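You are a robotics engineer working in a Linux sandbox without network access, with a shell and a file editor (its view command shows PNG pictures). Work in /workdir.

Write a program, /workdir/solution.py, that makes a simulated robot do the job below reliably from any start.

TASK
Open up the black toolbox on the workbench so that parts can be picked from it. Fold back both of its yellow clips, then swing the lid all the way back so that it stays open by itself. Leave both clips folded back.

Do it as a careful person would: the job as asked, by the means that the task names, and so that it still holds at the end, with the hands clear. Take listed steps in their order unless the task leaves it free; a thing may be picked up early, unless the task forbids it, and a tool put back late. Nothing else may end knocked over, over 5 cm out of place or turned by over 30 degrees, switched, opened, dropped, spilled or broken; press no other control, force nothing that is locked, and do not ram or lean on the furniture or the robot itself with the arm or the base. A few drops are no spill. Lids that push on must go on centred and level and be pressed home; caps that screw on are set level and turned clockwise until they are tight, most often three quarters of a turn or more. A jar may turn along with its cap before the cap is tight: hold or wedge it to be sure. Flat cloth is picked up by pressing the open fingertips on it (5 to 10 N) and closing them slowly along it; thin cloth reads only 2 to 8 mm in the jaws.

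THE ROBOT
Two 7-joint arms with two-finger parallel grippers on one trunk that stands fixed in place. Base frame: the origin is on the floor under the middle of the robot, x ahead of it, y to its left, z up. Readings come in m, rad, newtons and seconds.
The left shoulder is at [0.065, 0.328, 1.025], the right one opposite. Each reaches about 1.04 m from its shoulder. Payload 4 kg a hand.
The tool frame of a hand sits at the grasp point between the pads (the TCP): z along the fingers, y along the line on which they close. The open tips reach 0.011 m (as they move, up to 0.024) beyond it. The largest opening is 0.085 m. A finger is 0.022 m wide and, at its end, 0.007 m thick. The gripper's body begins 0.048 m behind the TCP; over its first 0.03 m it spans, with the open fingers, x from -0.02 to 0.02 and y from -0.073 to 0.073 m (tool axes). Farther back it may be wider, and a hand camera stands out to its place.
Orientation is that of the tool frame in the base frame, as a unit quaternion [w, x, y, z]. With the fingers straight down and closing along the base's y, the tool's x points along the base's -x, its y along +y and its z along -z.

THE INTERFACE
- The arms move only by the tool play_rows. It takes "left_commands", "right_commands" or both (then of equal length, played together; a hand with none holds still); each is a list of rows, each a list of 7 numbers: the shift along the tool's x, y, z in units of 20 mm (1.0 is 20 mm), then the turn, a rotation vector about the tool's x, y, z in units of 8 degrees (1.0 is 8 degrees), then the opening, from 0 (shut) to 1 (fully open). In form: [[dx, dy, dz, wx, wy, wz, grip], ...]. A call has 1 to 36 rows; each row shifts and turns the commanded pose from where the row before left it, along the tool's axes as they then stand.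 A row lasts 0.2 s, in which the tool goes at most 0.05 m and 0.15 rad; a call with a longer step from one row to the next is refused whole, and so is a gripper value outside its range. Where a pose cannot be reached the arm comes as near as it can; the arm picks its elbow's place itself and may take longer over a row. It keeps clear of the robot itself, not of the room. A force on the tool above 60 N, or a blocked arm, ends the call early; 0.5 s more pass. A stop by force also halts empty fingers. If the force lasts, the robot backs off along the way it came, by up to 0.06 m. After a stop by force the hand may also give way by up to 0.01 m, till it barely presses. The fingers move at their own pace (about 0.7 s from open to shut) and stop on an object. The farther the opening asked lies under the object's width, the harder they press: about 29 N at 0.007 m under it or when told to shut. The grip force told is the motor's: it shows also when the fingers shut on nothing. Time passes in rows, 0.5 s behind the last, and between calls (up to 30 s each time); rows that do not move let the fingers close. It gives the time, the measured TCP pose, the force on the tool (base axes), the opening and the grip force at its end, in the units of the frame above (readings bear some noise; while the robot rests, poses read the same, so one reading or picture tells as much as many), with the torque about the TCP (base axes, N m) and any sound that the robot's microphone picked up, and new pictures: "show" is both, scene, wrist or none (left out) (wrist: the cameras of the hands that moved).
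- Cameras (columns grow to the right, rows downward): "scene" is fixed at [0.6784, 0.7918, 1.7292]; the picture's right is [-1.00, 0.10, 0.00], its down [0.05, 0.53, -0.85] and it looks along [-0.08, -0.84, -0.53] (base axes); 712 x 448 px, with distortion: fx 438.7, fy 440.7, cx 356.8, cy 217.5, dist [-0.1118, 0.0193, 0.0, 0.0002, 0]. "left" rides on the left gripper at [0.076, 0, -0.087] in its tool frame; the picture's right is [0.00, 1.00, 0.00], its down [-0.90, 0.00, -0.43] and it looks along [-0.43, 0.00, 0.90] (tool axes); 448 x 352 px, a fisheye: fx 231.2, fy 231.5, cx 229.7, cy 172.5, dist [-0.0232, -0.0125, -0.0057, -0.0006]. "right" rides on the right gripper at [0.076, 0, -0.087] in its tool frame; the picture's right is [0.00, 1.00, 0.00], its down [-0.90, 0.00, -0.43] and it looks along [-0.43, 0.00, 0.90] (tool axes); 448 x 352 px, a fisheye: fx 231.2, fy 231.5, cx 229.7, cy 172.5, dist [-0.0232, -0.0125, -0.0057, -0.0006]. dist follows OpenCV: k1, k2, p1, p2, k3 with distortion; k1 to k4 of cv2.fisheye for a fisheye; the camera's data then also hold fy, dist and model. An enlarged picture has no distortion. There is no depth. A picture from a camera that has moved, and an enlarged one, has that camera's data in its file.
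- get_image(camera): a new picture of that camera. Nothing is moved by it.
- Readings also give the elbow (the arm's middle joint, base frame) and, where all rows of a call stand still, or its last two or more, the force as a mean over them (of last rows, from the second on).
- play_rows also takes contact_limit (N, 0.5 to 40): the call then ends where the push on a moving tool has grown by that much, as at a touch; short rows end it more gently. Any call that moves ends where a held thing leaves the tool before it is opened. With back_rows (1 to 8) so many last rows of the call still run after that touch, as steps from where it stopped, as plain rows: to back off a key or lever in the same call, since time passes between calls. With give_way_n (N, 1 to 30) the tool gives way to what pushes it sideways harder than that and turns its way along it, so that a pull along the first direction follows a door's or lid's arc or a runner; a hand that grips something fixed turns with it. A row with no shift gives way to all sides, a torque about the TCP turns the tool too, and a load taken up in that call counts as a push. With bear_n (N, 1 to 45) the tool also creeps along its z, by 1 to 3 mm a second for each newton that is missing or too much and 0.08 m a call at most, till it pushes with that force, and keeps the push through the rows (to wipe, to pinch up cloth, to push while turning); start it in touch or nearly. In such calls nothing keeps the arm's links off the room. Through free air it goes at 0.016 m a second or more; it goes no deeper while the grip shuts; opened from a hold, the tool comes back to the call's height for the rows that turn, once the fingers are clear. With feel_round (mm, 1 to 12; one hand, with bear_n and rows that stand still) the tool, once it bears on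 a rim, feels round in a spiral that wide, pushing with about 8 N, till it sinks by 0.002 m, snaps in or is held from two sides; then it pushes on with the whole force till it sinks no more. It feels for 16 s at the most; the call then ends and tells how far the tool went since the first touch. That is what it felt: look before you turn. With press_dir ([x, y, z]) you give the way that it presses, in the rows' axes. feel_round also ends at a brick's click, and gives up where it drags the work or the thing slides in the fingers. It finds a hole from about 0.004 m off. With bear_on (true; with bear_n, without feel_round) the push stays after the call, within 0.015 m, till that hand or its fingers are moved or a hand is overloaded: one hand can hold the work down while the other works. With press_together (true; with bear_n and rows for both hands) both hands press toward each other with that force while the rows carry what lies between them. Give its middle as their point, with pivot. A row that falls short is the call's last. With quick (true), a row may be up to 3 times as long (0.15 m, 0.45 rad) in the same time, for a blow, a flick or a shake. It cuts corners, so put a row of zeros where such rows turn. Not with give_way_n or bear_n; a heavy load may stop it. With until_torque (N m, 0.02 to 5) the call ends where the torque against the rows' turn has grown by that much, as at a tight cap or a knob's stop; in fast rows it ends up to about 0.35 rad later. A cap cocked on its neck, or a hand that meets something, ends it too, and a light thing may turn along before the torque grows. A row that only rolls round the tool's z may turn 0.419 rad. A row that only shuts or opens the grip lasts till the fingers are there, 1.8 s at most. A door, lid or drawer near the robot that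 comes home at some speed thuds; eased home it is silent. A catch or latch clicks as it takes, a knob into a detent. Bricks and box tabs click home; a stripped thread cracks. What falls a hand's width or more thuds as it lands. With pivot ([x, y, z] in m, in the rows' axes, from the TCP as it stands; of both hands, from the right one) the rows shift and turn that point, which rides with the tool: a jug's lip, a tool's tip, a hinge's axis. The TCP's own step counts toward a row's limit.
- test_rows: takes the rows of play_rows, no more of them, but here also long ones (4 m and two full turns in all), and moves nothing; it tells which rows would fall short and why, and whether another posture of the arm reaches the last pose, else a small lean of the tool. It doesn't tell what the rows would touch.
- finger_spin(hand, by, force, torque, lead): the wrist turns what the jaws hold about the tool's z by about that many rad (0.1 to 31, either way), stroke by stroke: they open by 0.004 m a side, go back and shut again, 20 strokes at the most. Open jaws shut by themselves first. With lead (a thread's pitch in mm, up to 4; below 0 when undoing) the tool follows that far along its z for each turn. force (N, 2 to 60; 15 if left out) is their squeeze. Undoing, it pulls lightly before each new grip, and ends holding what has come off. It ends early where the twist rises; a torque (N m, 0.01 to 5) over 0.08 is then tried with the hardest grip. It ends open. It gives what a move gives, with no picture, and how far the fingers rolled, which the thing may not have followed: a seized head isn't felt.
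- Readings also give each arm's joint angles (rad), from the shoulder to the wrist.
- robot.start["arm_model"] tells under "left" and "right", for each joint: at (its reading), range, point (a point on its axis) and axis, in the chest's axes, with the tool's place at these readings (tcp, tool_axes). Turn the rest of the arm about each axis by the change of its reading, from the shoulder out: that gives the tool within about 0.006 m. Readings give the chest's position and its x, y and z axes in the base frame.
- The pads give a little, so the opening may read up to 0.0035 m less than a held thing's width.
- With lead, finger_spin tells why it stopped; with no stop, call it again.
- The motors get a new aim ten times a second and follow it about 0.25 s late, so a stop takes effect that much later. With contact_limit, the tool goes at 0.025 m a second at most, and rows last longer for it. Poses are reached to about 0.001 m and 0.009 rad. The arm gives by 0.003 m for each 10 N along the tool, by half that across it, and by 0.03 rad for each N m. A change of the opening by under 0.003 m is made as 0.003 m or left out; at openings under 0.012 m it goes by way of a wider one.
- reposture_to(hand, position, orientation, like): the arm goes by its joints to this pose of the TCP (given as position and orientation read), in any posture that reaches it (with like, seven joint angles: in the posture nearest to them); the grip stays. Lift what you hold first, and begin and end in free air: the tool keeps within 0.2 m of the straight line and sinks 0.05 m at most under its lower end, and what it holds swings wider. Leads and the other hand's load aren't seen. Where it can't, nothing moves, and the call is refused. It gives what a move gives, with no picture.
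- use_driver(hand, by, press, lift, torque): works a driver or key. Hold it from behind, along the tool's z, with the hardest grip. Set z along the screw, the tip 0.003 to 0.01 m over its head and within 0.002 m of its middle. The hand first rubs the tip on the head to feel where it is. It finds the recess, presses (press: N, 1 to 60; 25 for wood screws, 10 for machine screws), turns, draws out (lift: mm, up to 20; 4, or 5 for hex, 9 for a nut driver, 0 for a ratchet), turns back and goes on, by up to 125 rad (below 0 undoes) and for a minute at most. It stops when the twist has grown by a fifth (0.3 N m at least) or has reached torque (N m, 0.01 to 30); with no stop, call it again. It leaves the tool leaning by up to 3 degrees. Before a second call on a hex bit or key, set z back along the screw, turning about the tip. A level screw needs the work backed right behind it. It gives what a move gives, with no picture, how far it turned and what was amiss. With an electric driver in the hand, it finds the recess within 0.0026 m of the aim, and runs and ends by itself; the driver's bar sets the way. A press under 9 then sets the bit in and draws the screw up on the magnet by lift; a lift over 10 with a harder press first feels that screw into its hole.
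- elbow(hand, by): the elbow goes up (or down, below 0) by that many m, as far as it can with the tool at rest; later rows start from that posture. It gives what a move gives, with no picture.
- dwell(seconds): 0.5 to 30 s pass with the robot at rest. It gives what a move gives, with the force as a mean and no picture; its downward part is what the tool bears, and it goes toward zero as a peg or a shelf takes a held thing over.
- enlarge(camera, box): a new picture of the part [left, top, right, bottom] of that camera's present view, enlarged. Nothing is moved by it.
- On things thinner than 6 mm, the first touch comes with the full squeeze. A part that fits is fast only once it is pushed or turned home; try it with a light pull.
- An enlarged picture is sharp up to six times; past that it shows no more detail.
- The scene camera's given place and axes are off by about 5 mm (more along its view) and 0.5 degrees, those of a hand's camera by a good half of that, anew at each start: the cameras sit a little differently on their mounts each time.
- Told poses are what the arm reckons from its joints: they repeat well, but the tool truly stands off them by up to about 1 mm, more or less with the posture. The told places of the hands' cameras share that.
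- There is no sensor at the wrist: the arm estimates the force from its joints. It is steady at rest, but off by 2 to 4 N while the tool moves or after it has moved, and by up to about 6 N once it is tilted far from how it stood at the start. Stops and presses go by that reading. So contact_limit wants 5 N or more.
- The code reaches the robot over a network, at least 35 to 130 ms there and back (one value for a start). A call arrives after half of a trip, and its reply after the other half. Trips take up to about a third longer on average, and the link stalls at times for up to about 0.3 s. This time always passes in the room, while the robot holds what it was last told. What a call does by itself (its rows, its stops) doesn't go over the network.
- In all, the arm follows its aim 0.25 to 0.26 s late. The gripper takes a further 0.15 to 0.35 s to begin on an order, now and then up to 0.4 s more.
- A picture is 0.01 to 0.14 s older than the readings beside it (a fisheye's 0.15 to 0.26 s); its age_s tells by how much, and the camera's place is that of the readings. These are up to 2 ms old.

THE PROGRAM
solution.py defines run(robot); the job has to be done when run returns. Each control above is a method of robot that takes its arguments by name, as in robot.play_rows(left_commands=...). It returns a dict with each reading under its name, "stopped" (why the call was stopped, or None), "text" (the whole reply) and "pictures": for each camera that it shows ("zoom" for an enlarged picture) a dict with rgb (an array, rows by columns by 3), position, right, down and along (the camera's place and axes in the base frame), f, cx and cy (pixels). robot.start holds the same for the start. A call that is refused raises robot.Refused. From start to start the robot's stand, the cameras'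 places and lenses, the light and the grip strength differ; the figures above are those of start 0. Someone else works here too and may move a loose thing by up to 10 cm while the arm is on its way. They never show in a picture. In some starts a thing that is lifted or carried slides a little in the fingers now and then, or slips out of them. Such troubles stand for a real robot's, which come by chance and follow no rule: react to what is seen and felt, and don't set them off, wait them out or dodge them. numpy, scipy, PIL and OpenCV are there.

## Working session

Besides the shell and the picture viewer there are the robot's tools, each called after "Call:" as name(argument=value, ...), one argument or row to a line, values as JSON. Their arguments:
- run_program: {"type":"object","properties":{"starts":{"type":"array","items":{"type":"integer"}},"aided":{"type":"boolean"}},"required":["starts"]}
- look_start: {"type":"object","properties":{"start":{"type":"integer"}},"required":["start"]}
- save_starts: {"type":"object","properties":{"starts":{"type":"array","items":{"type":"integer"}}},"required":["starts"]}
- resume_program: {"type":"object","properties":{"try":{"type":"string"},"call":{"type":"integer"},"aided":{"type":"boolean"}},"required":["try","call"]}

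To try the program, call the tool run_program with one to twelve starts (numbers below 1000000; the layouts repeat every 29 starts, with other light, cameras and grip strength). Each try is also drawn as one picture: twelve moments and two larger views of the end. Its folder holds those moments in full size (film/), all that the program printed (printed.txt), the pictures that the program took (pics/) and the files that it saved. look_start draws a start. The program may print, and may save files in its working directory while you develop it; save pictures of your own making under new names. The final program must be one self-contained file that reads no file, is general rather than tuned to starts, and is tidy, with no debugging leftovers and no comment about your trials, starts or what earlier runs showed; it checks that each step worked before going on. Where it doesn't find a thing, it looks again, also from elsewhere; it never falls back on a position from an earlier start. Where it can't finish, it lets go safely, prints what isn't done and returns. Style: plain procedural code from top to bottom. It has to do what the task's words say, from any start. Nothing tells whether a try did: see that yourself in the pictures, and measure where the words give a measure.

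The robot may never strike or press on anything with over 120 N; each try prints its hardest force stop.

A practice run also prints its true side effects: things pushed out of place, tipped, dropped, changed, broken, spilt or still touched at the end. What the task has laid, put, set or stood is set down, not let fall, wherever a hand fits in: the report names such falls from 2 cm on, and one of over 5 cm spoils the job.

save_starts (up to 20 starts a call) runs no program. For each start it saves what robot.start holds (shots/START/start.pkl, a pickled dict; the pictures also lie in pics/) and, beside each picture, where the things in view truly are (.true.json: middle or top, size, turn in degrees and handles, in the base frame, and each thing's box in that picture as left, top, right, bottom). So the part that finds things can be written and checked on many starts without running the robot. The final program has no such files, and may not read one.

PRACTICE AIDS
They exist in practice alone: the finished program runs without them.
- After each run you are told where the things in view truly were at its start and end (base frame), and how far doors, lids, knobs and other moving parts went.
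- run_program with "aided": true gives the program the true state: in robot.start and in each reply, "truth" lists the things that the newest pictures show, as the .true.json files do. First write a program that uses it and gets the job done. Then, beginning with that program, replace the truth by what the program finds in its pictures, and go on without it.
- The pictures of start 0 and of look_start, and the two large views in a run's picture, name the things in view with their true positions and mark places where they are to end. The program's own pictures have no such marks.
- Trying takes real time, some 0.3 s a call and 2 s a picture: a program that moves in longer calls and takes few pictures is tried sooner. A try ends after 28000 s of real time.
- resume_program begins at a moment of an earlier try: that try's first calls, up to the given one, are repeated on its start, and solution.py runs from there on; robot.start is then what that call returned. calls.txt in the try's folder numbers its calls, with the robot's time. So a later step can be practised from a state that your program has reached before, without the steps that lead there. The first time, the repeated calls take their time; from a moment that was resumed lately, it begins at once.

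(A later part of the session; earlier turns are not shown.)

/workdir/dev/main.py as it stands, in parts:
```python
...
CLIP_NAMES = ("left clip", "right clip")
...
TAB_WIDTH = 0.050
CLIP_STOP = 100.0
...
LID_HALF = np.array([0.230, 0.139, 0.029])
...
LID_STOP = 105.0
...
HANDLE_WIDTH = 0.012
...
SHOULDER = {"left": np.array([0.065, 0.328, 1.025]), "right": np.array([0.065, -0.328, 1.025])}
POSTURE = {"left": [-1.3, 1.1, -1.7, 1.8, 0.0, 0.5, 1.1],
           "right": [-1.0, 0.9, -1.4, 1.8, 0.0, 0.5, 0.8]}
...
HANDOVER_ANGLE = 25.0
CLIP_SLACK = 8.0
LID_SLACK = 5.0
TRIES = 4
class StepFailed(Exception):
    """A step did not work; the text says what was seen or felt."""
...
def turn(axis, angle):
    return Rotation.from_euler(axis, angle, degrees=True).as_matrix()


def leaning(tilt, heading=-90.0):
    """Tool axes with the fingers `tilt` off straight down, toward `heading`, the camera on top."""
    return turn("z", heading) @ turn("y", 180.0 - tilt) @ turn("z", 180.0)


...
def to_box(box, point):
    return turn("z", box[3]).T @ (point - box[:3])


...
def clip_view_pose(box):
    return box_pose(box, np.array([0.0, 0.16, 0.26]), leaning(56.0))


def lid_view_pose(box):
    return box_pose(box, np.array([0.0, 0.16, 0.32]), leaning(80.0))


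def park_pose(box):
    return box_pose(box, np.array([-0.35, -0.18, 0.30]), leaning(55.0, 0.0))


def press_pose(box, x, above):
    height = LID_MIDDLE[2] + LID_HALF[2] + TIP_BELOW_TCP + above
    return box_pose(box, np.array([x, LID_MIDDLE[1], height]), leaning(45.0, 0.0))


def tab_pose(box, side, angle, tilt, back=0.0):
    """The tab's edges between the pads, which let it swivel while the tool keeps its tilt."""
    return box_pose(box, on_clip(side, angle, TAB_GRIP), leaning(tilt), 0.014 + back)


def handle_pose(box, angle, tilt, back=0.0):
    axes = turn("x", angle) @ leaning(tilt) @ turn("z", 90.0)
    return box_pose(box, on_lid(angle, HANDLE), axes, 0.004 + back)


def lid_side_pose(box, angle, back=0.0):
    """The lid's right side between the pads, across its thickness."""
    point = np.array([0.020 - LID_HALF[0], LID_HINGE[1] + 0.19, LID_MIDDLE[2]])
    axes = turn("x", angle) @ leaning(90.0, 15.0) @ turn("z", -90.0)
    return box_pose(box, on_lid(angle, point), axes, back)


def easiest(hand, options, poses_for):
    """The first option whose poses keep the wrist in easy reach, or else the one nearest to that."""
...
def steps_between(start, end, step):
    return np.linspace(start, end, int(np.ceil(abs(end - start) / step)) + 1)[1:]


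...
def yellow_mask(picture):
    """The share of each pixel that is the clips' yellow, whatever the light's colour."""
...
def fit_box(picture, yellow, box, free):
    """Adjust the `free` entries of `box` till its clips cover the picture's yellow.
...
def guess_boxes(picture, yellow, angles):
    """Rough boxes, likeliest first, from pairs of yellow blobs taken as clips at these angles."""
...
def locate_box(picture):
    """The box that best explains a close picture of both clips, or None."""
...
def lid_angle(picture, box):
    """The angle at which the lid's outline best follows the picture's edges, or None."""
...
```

```bash
cd /workdir; cat >> dev/main.py <<'E'


# ---------------------------------------------------------------- moving

def pose_in(reply, hand):
    w, x, y, z = reply[hand + "_orientation"]
    return np.array(reply[hand + "_position"]), Rotation.from_quat([x, y, z, w]).as_matrix()


def pose_now(robot, hand):
    return pose_in(robot.dwell(seconds=0.5), hand)


def has_arrived(reply, hand, pose, slack):
    position, axes = pose_in(reply, hand)
    twist = Rotation.from_matrix(axes.T @ pose[1]).magnitude()
    return np.linalg.norm(position - pose[0]) < slack and twist < 12.0 * slack


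def play(robot, hand, poses, grip, **limits):
    """Go through the poses, with at least one row for each. Gives the last reply."""
    position, axes = pose_now(robot, hand)
    rows = []
    for goal, goal_axes in poses:
        twist = Rotation.from_matrix(axes.T @ goal_axes).as_rotvec()
        count = int(max(np.linalg.norm(goal - position) / 0.025, np.linalg.norm(twist) / 0.1)) + 1
        for _ in range(count):
            shift = axes.T @ (goal - position) / count
            rows.append(np.r_[shift / 0.02, np.degrees(twist / count) / 8.0, grip].tolist())
            axes = axes @ Rotation.from_rotvec(twist / count).as_matrix()
        position = goal
    for first in range(0, len(rows), 36):
        reply = robot.play_rows(**{hand + "_commands": rows[first:first + 36]}, **limits)
        if reply["stopped"]:
            break
    return reply


def travel(robot, hand, pose, grip, slack=0.004):
    """Go to a pose through free air."""
    for _ in range(3):
        reply = play(robot, hand, [pose], grip)
        if reply["stopped"]:
            raise StepFailed(f"the {hand} hand was stopped on its way: {reply['stopped']}")
        if has_arrived(reply, hand, pose, slack):
            return
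    raise StepFailed(f"the {hand} hand can't reach its place")


def set_grip(robot, hand, grip):
    return robot.play_rows(**{hand + "_commands": [[0, 0, 0, 0, 0, 0, grip]]})


def check_hold(reply, hand, width, what):
    found = reply[hand + "_gripper_width"]
    if abs(found - width) > 0.006:
        raise StepFailed(f"the {hand} hand doesn't hold {what}: its jaws read {found:.3f} m")


def grasp(robot, hand, pose, opening, width, what):
    """Feel the way in to a pose and shut the fingers on a thing of this width."""
    if play(robot, hand, [pose], opening, contact_limit=10)["stopped"]:
        raise StepFailed(f"the {hand} hand touched something short of {what}")
    set_grip(robot, hand, 0.0)
    check_hold(robot.dwell(seconds=0.5), hand, width, what)


def let_go(robot, hand):
    """Open the fingers unless they are shut on nothing, and draw the hand straight back."""
    grip = 1.0 if robot.dwell(seconds=0.5)[hand + "_gripper_width"] > 0.004 else 0.0
    if grip:
        set_grip(robot, hand, grip)
    robot.play_rows(**{hand + "_commands": [[0, 0, -0.5, 0, 0, 0, grip]] * 7})


def take_picture(robot, camera):
    robot.dwell(seconds=0.5)
    return robot.get_image(camera=camera)["pictures"][camera]


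def ready_pose(hand, tilt=55.0, heading=-30.0):
    """A pose high in front of the shoulder; the right hand's mirrors the left's."""
    return SHOULDER[hand] + (0.42, 0.0, 0.30), leaning(tilt, heading if hand == "left" else -heading)


# ---------------------------------------------------------------- the steps

def get_ready(robot):
    """Raise both hands and bring the arms into their working postures, cameras on top."""
    for hand in ("left", "right"):
        position, axes = pose_now(robot, hand)
        goal, goal_axes = ready_pose(hand)
        travel(robot, hand, (np.r_[position[:2], goal[2]], axes), 1.0, slack=0.02)
        x, y, z, w = Rotation.from_matrix(goal_axes).as_quat()
        robot.reposture_to(hand=hand, position=goal.tolist(), orientation=[w, x, y, z], like=POSTURE[hand])


def hints(robot, box):
    """Places to look: where the box just was, then what the scene camera and the left hand see."""
    angles = (0.0, 0.0)
    if box is not None:
        angles = box[4:]
        yield box
    picture = take_picture(robot, "scene")
    yield from guess_boxes(picture, yellow_mask(picture), angles)[:2]
    for heading in (-45.0, -10.0, -80.0, 25.0):
        travel(robot, "left", ready_pose("left", 70.0, heading), 1.0, slack=0.05)
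        picture = take_picture(robot, "left")
        yield from guess_boxes(picture, yellow_mask(picture), angles)[:2]


def find_box(robot, box=None):
    """Measure the box and its clips with the left hand's camera, from squarely in front."""
    for hint in hints(robot, box):
        for _ in range(3):
            travel(robot, "left", clip_view_pose(hint), 1.0, slack=0.03)
            found = locate_box(take_picture(robot, "left"))
            if found is None:
                break
            if np.linalg.norm(found[:3] - hint[:3]) < 0.02 and abs(found[3] - hint[3]) < 5.0:
                return found
            hint = found
    raise StepFailed("the toolbox's two clips are not to be seen")


def hold_down(robot, box):
    """Keep the right hand's fingertips pressed on the shut lid. Gives the box as it then stands."""
    x = easiest("right", (-0.03, -0.06, -0.09, -0.12, -0.15), lambda x: [press_pose(box, x, 0.0)])
    reply = robot.dwell(seconds=0.5)
    if reply["right_contact_force"][2] > 15.0:
        if np.linalg.norm(pose_in(reply, "right")[0] - press_pose(box, x, 0.0)[0]) < 0.05:
            return box
        let_go(robot, "right")
    travel(robot, "right", park_pose(box), 0.0, slack=0.03)
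    travel(robot, "right", press_pose(box, x, 0.03), 0.0, slack=0.015)
    reply = play(robot, "right", [press_pose(box, x, -0.02)], 0.0, contact_limit=8)
    if reply["stopped"]:
        down = pose_in(reply, "right")[1].T @ (0.0, 0.0, -1.0)
        reply = robot.play_rows(right_commands=[[0] * 7] * 12, bear_n=30, bear_on=True,
                                press_dir=down.tolist())
    if reply["right_contact_force"][2] < 20.0:
        let_go(robot, "right")
        raise StepFailed("the right hand doesn't bear on the lid")
    return find_box(robot, box)


def turn_clip(robot, box, side):
    """Take a clip by its tab, pull it off the lid and fold it down till its stop is felt."""
    start, what = box[4 + side], "the tab of the " + CLIP_NAMES[side]
    tilt = easiest("left", (42.0, 37.0, 48.0, 32.0, 54.0, 60.0), lambda tilt: [
        tab_pose(box, side, start, tilt), tab_pose(box, side, CLIP_STOP, tilt, 0.07)])
    travel(robot, "left", tab_pose(box, side, start, tilt, 0.08), 1.0)
    picture = take_picture(robot, "left")
    seen, overlap = fit_box(picture, yellow_mask(picture), box, (0, 1))
    if overlap < 0.65 or np.linalg.norm(seen[:2] - box[:2]) > 0.012:
        raise StepFailed(f"the {CLIP_NAMES[side]} is not where it was")
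    grasp(robot, "left", tab_pose(seen, side, start, tilt), 1.0, TAB_WIDTH, what)
    near_stop = max(start + 1.0, CLIP_STOP - 12.0)
    for first, last, limit in ((start, near_stop, 40), (near_stop, CLIP_STOP + 10.0, 14)):
        arc = [tab_pose(seen, side, angle, tilt) for angle in steps_between(first, last, 3.0)]
        reply = play(robot, "left", arc, 0.0, contact_limit=limit)
        check_hold(reply, "left", TAB_WIDTH, what)
        if reply["stopped"]:
            break


def fold_clip(robot, box, side):
    """Fold one clip back, and see that it is. Gives the box as it then stands."""
    for _ in range(TRIES):
        if box[4 + side] > CLIP_STOP - CLIP_SLACK:
            break
        try:
            box = hold_down(robot, box)
            turn_clip(robot, box, side)
        except StepFailed as trouble:
            print("Looking again, since", trouble)
        let_go(robot, "left")
        box = find_box(robot, box)
    if box[4 + side] <= CLIP_STOP - CLIP_SLACK:
        raise StepFailed(f"the {CLIP_NAMES[side]} stands at {box[4 + side]:.0f} degrees")
    return box


def take_lid_side(robot, box, angle):
    travel(robot, "right", lid_side_pose(box, angle, 0.08), 1.0)
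    grasp(robot, "right", lid_side_pose(box, angle), 1.0, 2 * LID_HALF[2], "the lid's side")


def raise_and_hand_over(robot, box):
    """The left hand raises the shut lid by its handle, and the right takes it by its side."""
    tilt = easiest("left", (70.0, 76.0, 64.0, 82.0, 58.0), lambda tilt: [
        handle_pose(box, 0.0, tilt, 0.05), handle_pose(box, HANDOVER_ANGLE, tilt)])
    arc = [handle_pose(box, angle, tilt) for angle in np.linspace(0.0, HANDOVER_ANGLE, 16)]
    travel(robot, "left", handle_pose(box, 0.0, tilt, 0.05), 0.6)
    grasp(robot, "left", arc[0], 0.6, HANDLE_WIDTH, "the handle")
    let_go(robot, "right")
    travel(robot, "right", park_pose(box), 0.0, slack=0.03)
    reply = play(robot, "left", arc[1:], 0.0)
    check_hold(reply, "left", HANDLE_WIDTH, "the handle")
    try:
        if not has_arrived(reply, "left", arc[-1], 0.008):
            raise StepFailed("the lid doesn't come up")
        take_lid_side(robot, box, HANDOVER_ANGLE)
    except StepFailed:
        let_go(robot, "right")
        play(robot, "left", arc[::-1], 0.0, contact_limit=15)
        raise
    let_go(robot, "left")
    travel(robot, "left", clip_view_pose(box), 1.0, slack=0.03)


def swing_back(robot, box, start):
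    """The right hand swings the lid that it holds to its stop, slowly at the end."""
    slow_from = max(start, LID_STOP - 9.0)
    angles = np.r_[steps_between(start, slow_from, 3.2), steps_between(slow_from, LID_STOP, 1.0)]
    reply = play(robot, "right", [lid_side_pose(box, angle) for angle in angles], 0.0)
    check_hold(reply, "right", 2 * LID_HALF[2], "the lid's side")
    if not has_arrived(reply, "right", lid_side_pose(box, LID_STOP), 0.012):
        raise StepFailed("the lid didn't go all the way back")


def see_lid(robot, box):
    travel(robot, "left", lid_view_pose(box), 1.0, slack=0.03)
    angle = lid_angle(take_picture(robot, "left"), box)
    take_picture(robot, "right"); take_picture(robot, "scene")
    return 105.0 if angle is None else angle


def open_lid(robot, box):
    """Swing the lid back, and see that it stays there by itself. Gives the box as it then stands."""
    angle = 0.0
    for _ in range(1):
        try:
            if angle < HANDOVER_ANGLE:
                box = hold_down(robot, box)
                raise_and_hand_over(robot, box)
                angle = HANDOVER_ANGLE
            else:
                take_lid_side(robot, box, angle)
            swing_back(robot, box, angle)
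        except StepFailed as trouble:
            print("Looking again, since", trouble)
            let_go(robot, "left")
        let_go(robot, "right")
        travel(robot, "right", park_pose(box), 1.0, slack=0.03)
        box = find_box(robot, box)
        angle = see_lid(robot, box)
        if angle > LID_STOP - LID_SLACK:
            return box
    raise StepFailed(f"the lid stands at {angle:.0f} degrees")


def run(robot):
    to_do = ["fold back the left clip", "fold back the right clip", "swing the lid back"]
    try:
        get_ready(robot)
        box = find_box(robot)
        for side in (0, 1):
            box = fold_clip(robot, box, side)
            to_do.pop(0)
        box = open_lid(robot, box)
        to_do = ["fold back the " + CLIP_NAMES[side] for side in (0, 1)
                 if box[4 + side] <= CLIP_STOP - CLIP_SLACK]
    except (StepFailed, robot.Refused) as trouble:
        print("Giving up, since", trouble)
        let_go(robot, "left")
        let_go(robot, "right")
    print("Not done: " + ", ".join(to_do) if to_do else "Both clips are folded back and the lid stands open.")
E
cat > dev/hook.py <<'E'


import inspect, json
np.set_printoptions(suppress=True, precision=4, linewidth=200)
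_run = run
_LOG = {"truth": None, "box": None, "n": 0}


def _truebox():
    t = _LOG["truth"]
    if not t:
        return None
    d = {x["name"]: x for x in t}
    if not all(k in d for k in ("near toolbox left clip", "near toolbox right clip")):
        return None
    a, b = d["near toolbox left clip"], d["near toolbox right clip"]
    l, r = np.array(a["pivot"]), np.array(b["pivot"])
    return np.r_[(l + r) / 2, np.degrees(np.arctan2(*(l - r)[1::-1])), a["now"], b["now"], d.get("near toolbox lid", {}).get("now", -1)]


class _Spy:
    def __init__(self, robot):
        self.robot = robot; self.start = robot.start; self.Refused = robot.Refused

    def __getattr__(self, name):
        def call(**kw):
            where = ">".join(f.function for f in inspect.stack()[1:4][::-1] if f.function not in ("play", "run", "_run"))
            _LOG["n"] += 1
            try:
                r = getattr(self.robot, name)(**kw)
            except self.Refused as e:
                print("#", _LOG["n"], where, name, "REFUSED", e); raise
            if "truth" in r:
                _LOG["truth"] = r["truth"]
            if name in ("play_rows", "reposture_to"):
                h = kw.get("hand") or ("left" if "left_commands" in kw else "right")
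                p, R = pose_in(r, h); F = np.array(r[h + "_contact_force"]); b = _LOG["box"]
                if b is not None:
                    p = to_box(b, p); F = turn("z", b[3]).T @ F
                extra = [l for l in r["text"].split("\n") if not l.startswith(("left_", "right_", "chest", "time_s", "left joints", "right joints"))]
                tb = _truebox()
                print("#", _LOG["n"], "%.0fs" % r["time_s"], where, h[0], len(kw.get(h + "_commands", [])), np.round(p, 3), "F", np.round(F), "w", r[h + "_gripper_width"], "q", np.round(r[h + "_joint angles"], 1),
                      "" if tb is None else tb[4:], " | ".join(extra)[:110])
            if name == "get_image":
                import pickle
                pickle.dump((r["pictures"][kw["camera"]], where, _truebox(), _LOG["box"]), open("img_%03d_%s.pkl" % (_LOG["n"], kw["camera"]), "wb"))
            return r
        return call


def _wrap(name):
    f = globals()[name]
    def g(*a):
        out = f(*a)
        if inspect.stack()[1].function in ("locate_box", "<listcomp>"):
            return out
        tb = _truebox()
        if name == "locate_box":
            if out is not None:
                _LOG["box"] = out
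            print("@ box", out, "" if tb is None or out is None else "err %s" % (out - tb[:6]))
        elif name == "fit_box":
            print("@ close", out[0][:2] - a[2][:2], "%.2f" % out[1], "" if tb is None else "err %s" % (out[0] - tb[:6])[:3])
        else:
            print("@", name, out, "" if tb is None else tb[6])
        return out
    globals()[name] = g


for _n in ("locate_box", "fit_box", "lid_angle"):
    _wrap(_n)


def run(robot):
    _run(_Spy(robot))
E
cat dev/main.py dev/hook.py > solution.py
```

```text
(no output)
```

Call:
run_program(
  starts=[5],
  aided=true,
)

```text
start 5: the program ran to its end; ended at 15 s after 13 calls; force stops 0; side effects: toolbox lid was not taken as far as it goes; picture: runs/008_start5/film.png
truly, at the start (base frame, m): near toolbox left clip middle [0.697, 0.165, 0.995], turned to 0.0 degrees (shut 0.0, open 100.0); near toolbox right clip middle [0.471, -0.061, 0.995], turned to 0.0 degrees (shut 0.0, open 100.0); near toolbox lid middle [0.692, -0.056, 1.031], turned to -0.0 degrees (shut 0.0, open 105.0)
truly, at the end (base frame, m): near toolbox left clip middle [0.697, 0.165, 0.995], turned to 0.0 degrees (shut 0.0, open 100.0); near toolbox right clip middle [0.471, -0.061, 0.995], turned to 0.0 degrees (shut 0.0, open 100.0); near toolbox lid middle [0.692, -0.056, 1.031], turned to -0.0 degrees (shut 0.0, open 105.0)
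truly, parts that move: near toolbox left clip turns from 0 (shut) to 100 (open) degrees: 0 at the start, 0 to 0 on the way, 0 at the end; near toolbox right clip turns from 0 (shut) to 100 (open) degrees: 0 at the start, 0 to 0 on the way, 0 at the end; near toolbox lid turns from 0 (shut) to 105 (open) degrees: -0 at the start, -0 to -0 on the way, -0 at the end
# 3 5s get_ready>travel l 8 [0.374 0.335 1.277] F [-0.  1. -0.] w 0.0851 q [-2.6 -0.1 -2.3  1.  -0.1  2.  -2.9] [ 0.  0. -0.] left hand out of reach, approached as far as the arm can: row 7 (row 7: joint 6 at its end (1 is at the should
# 5 7s get_ready>travel l 2 [0.374 0.335 1.279] F [-1.  1. -1.] w 0.0851 q [-2.7 -0.1 -2.5  1.  -0.1  2.1 -3. ] [ 0.  0. -0.] left hand out of reach, approached as far as the arm can: row 1 (row 1: joint 6 at its end (1 is at the should
# 7 9s get_ready>travel l 2 [0.373 0.336 1.28 ] F [-1.  1. -1.] w 0.0851 q [-2.8 -0.1 -2.6  1.  -0.1  2.1 -3. ] [ 0.  0. -0.] left hand out of reach, approached as far as the arm can: row 1 (row 1: joint 6 at its end (1 is at the should
Giving up, since the left hand can't reach its place
# 9 11s let_go>set_grip l 1 [0.373 0.336 1.28 ] F [-1.  1. -1.] w 0.0851 q [-2.8 -0.1 -2.6  1.  -0.1  2.1 -3. ] [ 0.  0. -0.] 
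# 10 11s let_go l 7 [0.373 0.336 1.281] F [-1.  0. -2.] w 0.0851 q [-2.8 -0.1 -2.6  1.  -0.1  2.1 -3. ] [ 0.  0. -0.] left hand out of reach, approached as far as the arm can: row 1 (row 1: joint 6 at its end (1 is at the should
# 12 13s let_go>set_grip r 1 [ 0.373 -0.336  1.129] F [ 0. -0. -0.] w 0.0851 q [ 2.  -0.7  1.   1.6  0.7  1.9  2.2] [ 0.  0. -0.] 
# 13 15s let_go r 7 [ 0.373 -0.336  1.199] F [-0. -1. -2.] w 0.0851 q [ 2.  -0.5  1.1  1.4  0.5  2.   2.5] [ 0.  0. -0.] 
Not done: fold back the left clip, fold back the right clip, swing the lid back
```

```bash
cd /workdir && ls . dev runs && cat dev/main.py
```

```text
.:
dev
pics
runs
shots
solution.py
start0
truths.py

dev:
brief.py
e1.py
e2.py
e3.py
e4.py
e5.py
hook.py
kin.py
lib.py
main.py
meas.py
mk.sh
mont.py
t1.py
t2.py
t3.py
tv.py

runs:
003_start0
004_start0
005_start0
006_start0
007_start0
008_start5
"""Open the toolbox: fold back both yellow clips, then swing the lid back to its stop.

The box is light, so the right hand holds it down while the left hand folds the clips. The left
hand then raises the lid by its handle; the right hand takes it by its side and eases it back.

Box frame: the origin lies midway between the clips' hinges, x runs along the front toward the
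left clip, y points out of the front, z up. A "box" is the array [x, y, z, yaw, left, right]: that
frame in the base frame, and how far each clip is folded. Lengths are in m, angles in degrees.
"""
import itertools

import cv2
import numpy as np
from scipy.spatial.transform import Rotation

# The toolbox. A clip's parts (plate, tab, hook) are given from its hinge, as opposite corners.
CLIP_X = (0.16, -0.16)
CLIP_NAMES = ("left clip", "right clip")
CLIP_PARTS = (((-0.035, 0.007, -0.005), (0.035, 0.013, 0.072)),
              ((-0.025, 0.013, 0.071), (0.025, 0.021, 0.097)),
              ((-0.030, -0.003, 0.064), (0.030, 0.007, 0.072)))
CLIP_MIDDLE = np.array([0.0, 0.010, 0.045])
TAB_GRIP = np.array([0.0, 0.017, 0.089])
TAB_WIDTH = 0.050
CLIP_STOP = 100.0
LID_HINGE = np.array([0.0, -0.283, 0.051])
LID_MIDDLE = np.array([0.0, -0.142, 0.082])
LID_HALF = np.array([0.230, 0.139, 0.029])
LID_ROUNDING = 0.014
LID_STOP = 105.0
HANDLE = np.array([0.0, 0.026, 0.082])
HANDLE_WIDTH = 0.012

# The robot. Its postures keep the elbows up and out, and the joints far from their limits.
SHOULDER = {"left": np.array([0.065, 0.328, 1.025]), "right": np.array([0.065, -0.328, 1.025])}
POSTURE = {"left": [-1.3, 1.1, -1.7, 1.8, 0.0, 0.5, 1.1],
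           "right": [-1.0, 0.9, -1.4, 1.8, 0.0, 0.5, 0.8]}
WRIST_TO_TCP = 0.31
EASY_REACH = (0.34, 0.67)
FINGERTIP_ROW = 0.12
TIP_BELOW_TCP = 0.022

HANDOVER_ANGLE = 25.0
CLIP_SLACK = 8.0
LID_SLACK = 5.0
TRIES = 4


class StepFailed(Exception):
    """A step did not work; the text says what was seen or felt."""


# ---------------------------------------------------------------- poses

def turn(axis, angle):
    return Rotation.from_euler(axis, angle, degrees=True).as_matrix()


def leaning(tilt, heading=-90.0):
    """Tool axes with the fingers `tilt` off straight down, toward `heading`, the camera on top."""
    return turn("z", heading) @ turn("y", 180.0 - tilt) @ turn("z", 180.0)


def to_base(box, points):
    return box[:3] + np.asarray(points) @ turn("z", box[3]).T


def to_box(box, point):
    return turn("z", box[3]).T @ (point - box[:3])


def on_clip(side, angle, points):
    return np.array([CLIP_X[side], 0.0, 0.0]) + np.asarray(points) @ turn("x", -angle).T


def on_lid(angle, points):
    return LID_HINGE + (np.asarray(points) - LID_HINGE) @ turn("x", angle).T


def box_pose(box, point, axes, back=0.0):
    """The base-frame pose of a tool that stands `back` short of a point of the box frame."""
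    return to_base(box, point - back * axes[:, 2]), turn("z", box[3]) @ axes


def clip_view_pose(box):
    return box_pose(box, np.array([0.0, 0.16, 0.26]), leaning(56.0))


def lid_view_pose(box):
    return box_pose(box, np.array([0.0, 0.16, 0.32]), leaning(80.0))


def park_pose(box):
    return box_pose(box, np.array([-0.35, -0.18, 0.30]), leaning(55.0, 0.0))


def press_pose(box, x, above):
    height = LID_MIDDLE[2] + LID_HALF[2] + TIP_BELOW_TCP + above
    return box_pose(box, np.array([x, LID_MIDDLE[1], height]), leaning(45.0, 0.0))


def tab_pose(box, side, angle, tilt, back=0.0):
    """The tab's edges between the pads, which let it swivel while the tool keeps its tilt."""
    return box_pose(box, on_clip(side, angle, TAB_GRIP), leaning(tilt), 0.014 + back)


def handle_pose(box, angle, tilt, back=0.0):
    axes = turn("x", angle) @ leaning(tilt) @ turn("z", 90.0)
    return box_pose(box, on_lid(angle, HANDLE), axes, 0.004 + back)


def lid_side_pose(box, angle, back=0.0):
    """The lid's right side between the pads, across its thickness."""
    point = np.array([0.020 - LID_HALF[0], LID_HINGE[1] + 0.19, LID_MIDDLE[2]])
    axes = turn("x", angle) @ leaning(90.0, 15.0) @ turn("z", -90.0)
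    return box_pose(box, on_lid(angle, point), axes, back)


def easiest(hand, options, poses_for):
    """The first option whose poses keep the wrist in easy reach, or else the one nearest to that."""
    def strain(option):
        reach = [np.linalg.norm(position - WRIST_TO_TCP * axes[:, 2] - SHOULDER[hand])
                 for position, axes in poses_for(option)]
        return max(0.0, EASY_REACH[0] - min(reach), max(reach) - EASY_REACH[1])
    return min(options, key=strain)


def steps_between(start, end, step):
    return np.linspace(start, end, int(np.ceil(abs(end - start) / step)) + 1)[1:]


# ---------------------------------------------------------------- seeing

def lens(picture):
    """The camera's axes (as rows), its matrix, its distortion and whether it is a fisheye."""
    axes = np.array([picture["right"], picture["down"], picture["along"]], float)
    matrix = np.array([[picture["f"], 0.0, picture["cx"]],
                       [0.0, picture.get("fy", picture["f"]), picture["cy"]],
                       [0.0, 0.0, 1.0]])
    distortion = np.array(picture.get("dist", np.zeros(5)), float)
    return axes, matrix, distortion, picture.get("model") == "fisheye"


def project(picture, points):
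    axes, matrix, distortion, fisheye = lens(picture)
    local = (points - picture["position"]) @ axes.T
    local[:, 2] = np.maximum(local[:, 2], 0.01)
    projection = cv2.fisheye.projectPoints if fisheye else cv2.projectPoints
    pixels = projection(local[None], np.zeros(3), np.zeros(3), matrix, distortion)[0]
    return pixels.reshape(-1, 2) - 0.5


def rays_through(picture, pixels):
    axes, matrix, distortion, fisheye = lens(picture)
    undistort = cv2.fisheye.undistortPoints if fisheye else cv2.undistortPoints
    flat = undistort(np.array(pixels, float)[:, None] + 0.5, matrix, distortion).reshape(-1, 2)
    return np.column_stack([flat, np.ones(len(flat))]) @ axes


def free_view(picture):
    """True where the picture shows the room: inside the lens's circle and above the fingers."""
    rows, columns = np.indices(picture["rgb"].shape[:2])
    if picture.get("model") != "fisheye":
        return rows >= 0
    right, down = (columns - picture["cx"]) / picture["f"], (rows - picture["cy"]) / picture["f"]
    return (down < FINGERTIP_ROW) & (np.hypot(right, down) < 0.95)


def yellow_mask(picture):
    """The share of each pixel that is the clips' yellow, whatever the light's colour."""
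    seen = free_view(picture)
    rgb = cv2.GaussianBlur(picture["rgb"].astype(np.float32), (0, 0), 0.6) + 4.0
    rgb /= np.median((rgb / rgb.mean(axis=2, keepdims=True))[seen], axis=0)
    red, green, blue = rgb.transpose(2, 0, 1)
    excess = np.minimum(red, green) - blue
    purity = excess / np.maximum(red, green)
    core = (purity > 0.25) & (excess > 18.0) & (np.abs(red - green) < 0.55 * excess)
    window = np.ones((5, 5), np.uint8)
    peak = cv2.dilate(excess * core, window)
    floor = np.clip(cv2.erode(excess, window), 0.0, 0.3 * peak)
    share = np.clip((excess - floor) / np.maximum(peak - floor, 1.0) * 1.4 - 0.2, 0.0, 1.0)
    return (share * (peak > 0) * seen).astype(np.float32)


def clip_outlines(picture, box):
    corners = [list(itertools.product(*zip(*part))) for part in CLIP_PARTS]
    points = np.array([on_clip(side, box[4 + side], corners) for side in (0, 1)])
    return project(picture, to_base(box, points.reshape(-1, 3))).reshape(-1, 8, 2)


def fit_box(picture, yellow, box, free):
    """Adjust the `free` entries of `box` till its clips cover the picture's yellow.

    Gives the box and the overlap (0 to 1) of the clips as drawn and as seen.
    """
    near = np.zeros(yellow.shape, np.uint8)
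    for outline in clip_outlines(picture, box):
        cv2.fillConvexPoly(near, cv2.convexHull(np.int32(outline)), 1)
    near = cv2.dilate(near, np.ones((31, 31), np.uint8)) & free_view(picture)
    if not near.any():
        return box, 0.0
    left, top, width, height = cv2.boundingRect(near)
    near = near[top:top + height, left:left + width]
    target = yellow[top:top + height, left:left + width] * near

    def drawn(candidate):
        fine = np.zeros((4 * height, 4 * width), np.uint8)
        for outline in clip_outlines(picture, candidate):
            corners = np.int32(16 * (4 * (outline - (left, top)) + 1.5))
            cv2.fillConvexPoly(fine, cv2.convexHull(corners), 255, cv2.LINE_8, 4)
        return cv2.resize(fine, (width, height), interpolation=cv2.INTER_AREA) / 255.0 * near

    def misfit(candidate, blur):
        return cv2.GaussianBlur(drawn(candidate) - target, (0, 0), blur).ravel()

    nudges = np.diag([0.001, 0.001, 0.001, 0.4, 1.5, 1.5])[list(free)]
    for blur in (5, 5, 5, 3, 3, 2, 2, 1, 1, 1):
        slopes = np.array([misfit(box + nudge, blur) - misfit(box - nudge, blur) for nudge in nudges]) / 2
        damping = 0.003 * np.eye(len(nudges))
        step = np.linalg.solve(slopes @ slopes.T + damping, -slopes @ misfit(box, blur))
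        box = box + step / max(1.0, np.abs(step).max() / 10.0) @ nudges
    model = drawn(box)
    box[4:] = np.clip(box[4:], 0.0, CLIP_STOP)
    return box, np.minimum(model, target).sum() / max(np.maximum(model, target).sum(), 1.0)


def guess_boxes(picture, yellow, angles):
    """Rough boxes, likeliest first, from pairs of yellow blobs taken as clips at these angles."""
    _, _, stats, middles = cv2.connectedComponentsWithStats(np.uint8(yellow > 0.5))
    areas = stats[:, cv2.CC_STAT_AREA]
    blobs = [blob for blob in np.argsort(-areas) if blob > 0 and areas[blob] >= 12][:5]
    clips = np.array([on_clip(side, angles[side], CLIP_MIDDLE) for side in (0, 1)])
    span = (clips[0] - clips[1])[:2]
    guesses = []
    for pair in itertools.permutations(blobs, 2):
        rays = rays_through(picture, middles[list(pair)])
        if rays[:, 2].max() > -0.1:
            continue
        drop = 0.5
        for _ in range(6):
            points = picture["position"] + rays * ((clips[:, 2] - drop) / rays[:, 2])[:, None]
            line = (points[0] - points[1])[:2]
            drop *= np.linalg.norm(span) / np.linalg.norm(line)
        yaw = np.degrees(np.arctan2(line[1], line[0]) - np.arctan2(span[1], span[0]))
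        box = np.r_[points[0] - turn("z", yaw) @ clips[0], yaw, angles]
        distance = np.linalg.norm(points - picture["position"], axis=1)
        sizes = areas[list(pair)] * (distance / picture["f"]) ** 2
        facing = to_box(box, SHOULDER["left"])[1] > 0.25
        within_reach = np.linalg.norm(box[:3] - SHOULDER["left"]) < 1.0 and 0.6 < box[2] < 1.3
        if facing and within_reach and 0.0002 < sizes.min() and sizes.max() < 0.012:
            guesses.append((sizes.min(), box))
    return [box for _, box in sorted(guesses, key=lambda guess: -guess[0])]


def locate_box(picture):
    """The box that best explains a close picture of both clips, or None."""
    yellow = yellow_mask(picture)
    fits = [fit_box(picture, yellow, guess, range(6))
            for angles in itertools.product((0.0, 50.0, CLIP_STOP), repeat=2)
            for guess in guess_boxes(picture, yellow, angles)[:2]]
    box, overlap = max(fits, key=lambda fit: fit[1], default=(None, 0.0))
    return box if overlap > 0.75 else None


def lid_angle(picture, box):
    """The angle at which the lid's outline best follows the picture's edges, or None."""
    rgb = cv2.GaussianBlur(picture["rgb"].astype(np.float32), (0, 0), 1.2)
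    rightward = cv2.Sobel(rgb, cv2.CV_32F, 1, 0) / 8.0
    downward = cv2.Sobel(rgb, cv2.CV_32F, 0, 1) / 8.0
    seen = free_view(picture)
    ticks = np.array([tick for tick in itertools.product(np.linspace(-1, 1, 9), repeat=3)
                      if np.sum(np.abs(tick) == 1) >= 2])
    round_off = np.array([way for way in itertools.product((-1, 0, 1), repeat=3) if any(way)])
    round_off = LID_ROUNDING * round_off / np.linalg.norm(round_off, axis=1, keepdims=True)
    surface = (LID_MIDDLE + (ticks * (LID_HALF - LID_ROUNDING))[:, None] + round_off).reshape(-1, 3)

    def agreement(angle):
        pixels = project(picture, to_base(box, on_lid(angle, surface)))
        hull = cv2.convexHull(np.float32(pixels))[:, 0]
        total = length = 0.0
        for start, end in zip(hull, np.roll(hull, -1, axis=0)):
            side = np.linalg.norm(end - start)
            x, y = np.int32(np.round(np.linspace(start, end, int(side) + 2))).T
            x, y = np.clip(x, 0, seen.shape[1] - 1), np.clip(y, 0, seen.shape[0] - 1)
            way = (end - start) / side
            across = np.sum((rightward[y, x] * way[1] - downward[y, x] * way[0]) ** 2, axis=1)
            along = np.sum((rightward[y, x] * way[0] + downward[y, x] * way[1]) ** 2, axis=1)
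            total += side * np.mean(seen[y, x] * (across - 3 * along) / (across + 3 * along + 20.0))
            length += side
        return total / length

    angles = np.arange(0.0, LID_STOP + 1.0)
    scores = np.array([agreement(angle) for angle in angles])
    lid_angle.scores = scores
    return angles[scores.argmax()] if scores.max() > 0.25 else None


# ---------------------------------------------------------------- moving

def pose_in(reply, hand):
    w, x, y, z = reply[hand + "_orientation"]
    return np.array(reply[hand + "_position"]), Rotation.from_quat([x, y, z, w]).as_matrix()


def pose_now(robot, hand):
    return pose_in(robot.dwell(seconds=0.5), hand)


def has_arrived(reply, hand, pose, slack):
    position, axes = pose_in(reply, hand)
    twist = Rotation.from_matrix(axes.T @ pose[1]).magnitude()
    return np.linalg.norm(position - pose[0]) < slack and twist < 12.0 * slack


def play(robot, hand, poses, grip, **limits):
    """Go through the poses, with at least one row for each. Gives the last reply."""
    position, axes = pose_now(robot, hand)
    rows = []
    for goal, goal_axes in poses:
        twist = Rotation.from_matrix(axes.T @ goal_axes).as_rotvec()
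        count = int(max(np.linalg.norm(goal - position) / 0.025, np.linalg.norm(twist) / 0.1)) + 1
        for _ in range(count):
            shift = axes.T @ (goal - position) / count
            rows.append(np.r_[shift / 0.02, np.degrees(twist / count) / 8.0, grip].tolist())
            axes = axes @ Rotation.from_rotvec(twist / count).as_matrix()
        position = goal
    for first in range(0, len(rows), 36):
        reply = robot.play_rows(**{hand + "_commands": rows[first:first + 36]}, **limits)
        if reply["stopped"]:
            break
    return reply


def travel(robot, hand, pose, grip, slack=0.004):
    """Go to a pose through free air."""
    for _ in range(3):
        reply = play(robot, hand, [pose], grip)
        if reply["stopped"]:
            raise StepFailed(f"the {hand} hand was stopped on its way: {reply['stopped']}")
        if has_arrived(reply, hand, pose, slack):
            return
    raise StepFailed(f"the {hand} hand can't reach its place")


def set_grip(robot, hand, grip):
    return robot.play_rows(**{hand + "_commands": [[0, 0, 0, 0, 0, 0, grip]]})


def check_hold(reply, hand, width, what):
    found = reply[hand + "_gripper_width"]
    if abs(found - width) > 0.006:
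        raise StepFailed(f"the {hand} hand doesn't hold {what}: its jaws read {found:.3f} m")


def grasp(robot, hand, pose, opening, width, what):
    """Feel the way in to a pose and shut the fingers on a thing of this width."""
    if play(robot, hand, [pose], opening, contact_limit=10)["stopped"]:
        raise StepFailed(f"the {hand} hand touched something short of {what}")
    set_grip(robot, hand, 0.0)
    check_hold(robot.dwell(seconds=0.5), hand, width, what)


def let_go(robot, hand):
    """Open the fingers unless they are shut on nothing, and draw the hand straight back."""
    grip = 1.0 if robot.dwell(seconds=0.5)[hand + "_gripper_width"] > 0.004 else 0.0
    if grip:
        set_grip(robot, hand, grip)
    robot.play_rows(**{hand + "_commands": [[0, 0, -0.5, 0, 0, 0, grip]] * 7})


def take_picture(robot, camera):
    robot.dwell(seconds=0.5)
    return robot.get_image(camera=camera)["pictures"][camera]


def ready_pose(hand, tilt=55.0, heading=-30.0):
    """A pose high in front of the shoulder; the right hand's mirrors the left's."""
    return SHOULDER[hand] + (0.42, 0.0, 0.30), leaning(tilt, heading if hand == "left" else -heading)


# ---------------------------------------------------------------- the steps

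def get_ready(robot):
    """Raise both hands and bring the arms into their working postures, cameras on top."""
    for hand in ("left", "right"):
        position, axes = pose_now(robot, hand)
        goal, goal_axes = ready_pose(hand)
        travel(robot, hand, (np.r_[position[:2], goal[2]], axes), 1.0, slack=0.02)
        x, y, z, w = Rotation.from_matrix(goal_axes).as_quat()
        robot.reposture_to(hand=hand, position=goal.tolist(), orientation=[w, x, y, z], like=POSTURE[hand])


def hints(robot, box):
    """Places to look: where the box just was, then what the scene camera and the left hand see."""
    angles = (0.0, 0.0)
    if box is not None:
        angles = box[4:]
        yield box
    picture = take_picture(robot, "scene")
    yield from guess_boxes(picture, yellow_mask(picture), angles)[:2]
    for heading in (-45.0, -10.0, -80.0, 25.0):
        travel(robot, "left", ready_pose("left", 70.0, heading), 1.0, slack=0.05)
        picture = take_picture(robot, "left")
        yield from guess_boxes(picture, yellow_mask(picture), angles)[:2]


def find_box(robot, box=None):
    """Measure the box and its clips with the left hand's camera, from squarely in front."""
    for hint in hints(robot, box):
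        for _ in range(3):
            travel(robot, "left", clip_view_pose(hint), 1.0, slack=0.03)
            found = locate_box(take_picture(robot, "left"))
            if found is None:
                break
            if np.linalg.norm(found[:3] - hint[:3]) < 0.02 and abs(found[3] - hint[3]) < 5.0:
                return found
            hint = found
    raise StepFailed("the toolbox's two clips are not to be seen")


def hold_down(robot, box):
    """Keep the right hand's fingertips pressed on the shut lid. Gives the box as it then stands."""
    x = easiest("right", (-0.03, -0.06, -0.09, -0.12, -0.15), lambda x: [press_pose(box, x, 0.0)])
    reply = robot.dwell(seconds=0.5)
    if reply["right_contact_force"][2] > 15.0:
        if np.linalg.norm(pose_in(reply, "right")[0] - press_pose(box, x, 0.0)[0]) < 0.05:
            return box
        let_go(robot, "right")
    travel(robot, "right", park_pose(box), 0.0, slack=0.03)
    travel(robot, "right", press_pose(box, x, 0.03), 0.0, slack=0.015)
    reply = play(robot, "right", [press_pose(box, x, -0.02)], 0.0, contact_limit=8)
    if reply["stopped"]:
        down = pose_in(reply, "right")[1].T @ (0.0, 0.0, -1.0)
        reply = robot.play_rows(right_commands=[[0] * 7] * 12, bear_n=30, bear_on=True,
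                                press_dir=down.tolist())
    if reply["right_contact_force"][2] < 20.0:
        let_go(robot, "right")
        raise StepFailed("the right hand doesn't bear on the lid")
    return find_box(robot, box)


def turn_clip(robot, box, side):
    """Take a clip by its tab, pull it off the lid and fold it down till its stop is felt."""
    start, what = box[4 + side], "the tab of the " + CLIP_NAMES[side]
    tilt = easiest("left", (42.0, 37.0, 48.0, 32.0, 54.0, 60.0), lambda tilt: [
        tab_pose(box, side, start, tilt), tab_pose(box, side, CLIP_STOP, tilt, 0.07)])
    travel(robot, "left", tab_pose(box, side, start, tilt, 0.08), 1.0)
    picture = take_picture(robot, "left")
    seen, overlap = fit_box(picture, yellow_mask(picture), box, (0, 1))
    if overlap < 0.65 or np.linalg.norm(seen[:2] - box[:2]) > 0.012:
        raise StepFailed(f"the {CLIP_NAMES[side]} is not where it was")
    grasp(robot, "left", tab_pose(seen, side, start, tilt), 1.0, TAB_WIDTH, what)
    near_stop = max(start + 1.0, CLIP_STOP - 12.0)
    for first, last, limit in ((start, near_stop, 40), (near_stop, CLIP_STOP + 10.0, 14)):
        arc = [tab_pose(seen, side, angle, tilt) for angle in steps_between(first, last, 3.0)]
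        reply = play(robot, "left", arc, 0.0, contact_limit=limit)
        check_hold(reply, "left", TAB_WIDTH, what)
        if reply["stopped"]:
            break


def fold_clip(robot, box, side):
    """Fold one clip back, and see that it is. Gives the box as it then stands."""
    for _ in range(TRIES):
        if box[4 + side] > CLIP_STOP - CLIP_SLACK:
            break
        try:
            box = hold_down(robot, box)
            turn_clip(robot, box, side)
        except StepFailed as trouble:
            print("Looking again, since", trouble)
        let_go(robot, "left")
        box = find_box(robot, box)
    if box[4 + side] <= CLIP_STOP - CLIP_SLACK:
        raise StepFailed(f"the {CLIP_NAMES[side]} stands at {box[4 + side]:.0f} degrees")
    return box


def take_lid_side(robot, box, angle):
    travel(robot, "right", lid_side_pose(box, angle, 0.08), 1.0)
    grasp(robot, "right", lid_side_pose(box, angle), 1.0, 2 * LID_HALF[2], "the lid's side")


def raise_and_hand_over(robot, box):
    """The left hand raises the shut lid by its handle, and the right takes it by its side."""
    tilt = easiest("left", (70.0, 76.0, 64.0, 82.0, 58.0), lambda tilt: [
        handle_pose(box, 0.0, tilt, 0.05), handle_pose(box, HANDOVER_ANGLE, tilt)])
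    arc = [handle_pose(box, angle, tilt) for angle in np.linspace(0.0, HANDOVER_ANGLE, 16)]
    travel(robot, "left", handle_pose(box, 0.0, tilt, 0.05), 0.6)
    grasp(robot, "left", arc[0], 0.6, HANDLE_WIDTH, "the handle")
    let_go(robot, "right")
    travel(robot, "right", park_pose(box), 0.0, slack=0.03)
    reply = play(robot, "left", arc[1:], 0.0)
    check_hold(reply, "left", HANDLE_WIDTH, "the handle")
    try:
        if not has_arrived(reply, "left", arc[-1], 0.008):
            raise StepFailed("the lid doesn't come up")
        take_lid_side(robot, box, HANDOVER_ANGLE)
    except StepFailed:
        let_go(robot, "right")
        play(robot, "left", arc[::-1], 0.0, contact_limit=15)
        raise
    let_go(robot, "left")
    travel(robot, "left", clip_view_pose(box), 1.0, slack=0.03)


def swing_back(robot, box, start):
    """The right hand swings the lid that it holds to its stop, slowly at the end."""
    slow_from = max(start, LID_STOP - 9.0)
    angles = np.r_[steps_between(start, slow_from, 3.2), steps_between(slow_from, LID_STOP, 1.0)]
    reply = play(robot, "right", [lid_side_pose(box, angle) for angle in angles], 0.0)
    check_hold(reply, "right", 2 * LID_HALF[2], "the lid's side")
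    if not has_arrived(reply, "right", lid_side_pose(box, LID_STOP), 0.012):
        raise StepFailed("the lid didn't go all the way back")


def see_lid(robot, box):
    travel(robot, "left", lid_view_pose(box), 1.0, slack=0.03)
    angle = lid_angle(take_picture(robot, "left"), box)
    take_picture(robot, "right"); take_picture(robot, "scene")
    return 105.0 if angle is None else angle


def open_lid(robot, box):
    """Swing the lid back, and see that it stays there by itself. Gives the box as it then stands."""
    angle = 0.0
    for _ in range(1):
        try:
            if angle < HANDOVER_ANGLE:
                box = hold_down(robot, box)
                raise_and_hand_over(robot, box)
                angle = HANDOVER_ANGLE
            else:
                take_lid_side(robot, box, angle)
            swing_back(robot, box, angle)
        except StepFailed as trouble:
            print("Looking again, since", trouble)
            let_go(robot, "left")
        let_go(robot, "right")
        travel(robot, "right", park_pose(box), 1.0, slack=0.03)
        box = find_box(robot, box)
        angle = see_lid(robot, box)
        if angle > LID_STOP - LID_SLACK:
            return box
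    raise StepFailed(f"the lid stands at {angle:.0f} degrees")


def run(robot):
    to_do = ["fold back the left clip", "fold back the right clip", "swing the lid back"]
    try:
        get_ready(robot)
        box = find_box(robot)
        for side in (0, 1):
            box = fold_clip(robot, box, side)
            to_do.pop(0)
        box = open_lid(robot, box)
        to_do = ["fold back the " + CLIP_NAMES[side] for side in (0, 1)
                 if box[4 + side] <= CLIP_STOP - CLIP_SLACK]
    except (StepFailed, robot.Refused) as trouble:
        print("Giving up, since", trouble)
        let_go(robot, "left")
        let_go(robot, "right")
    print("Not done: " + ", ".join(to_do) if to_do else "Both clips are folded back and the lid stands open.")
```

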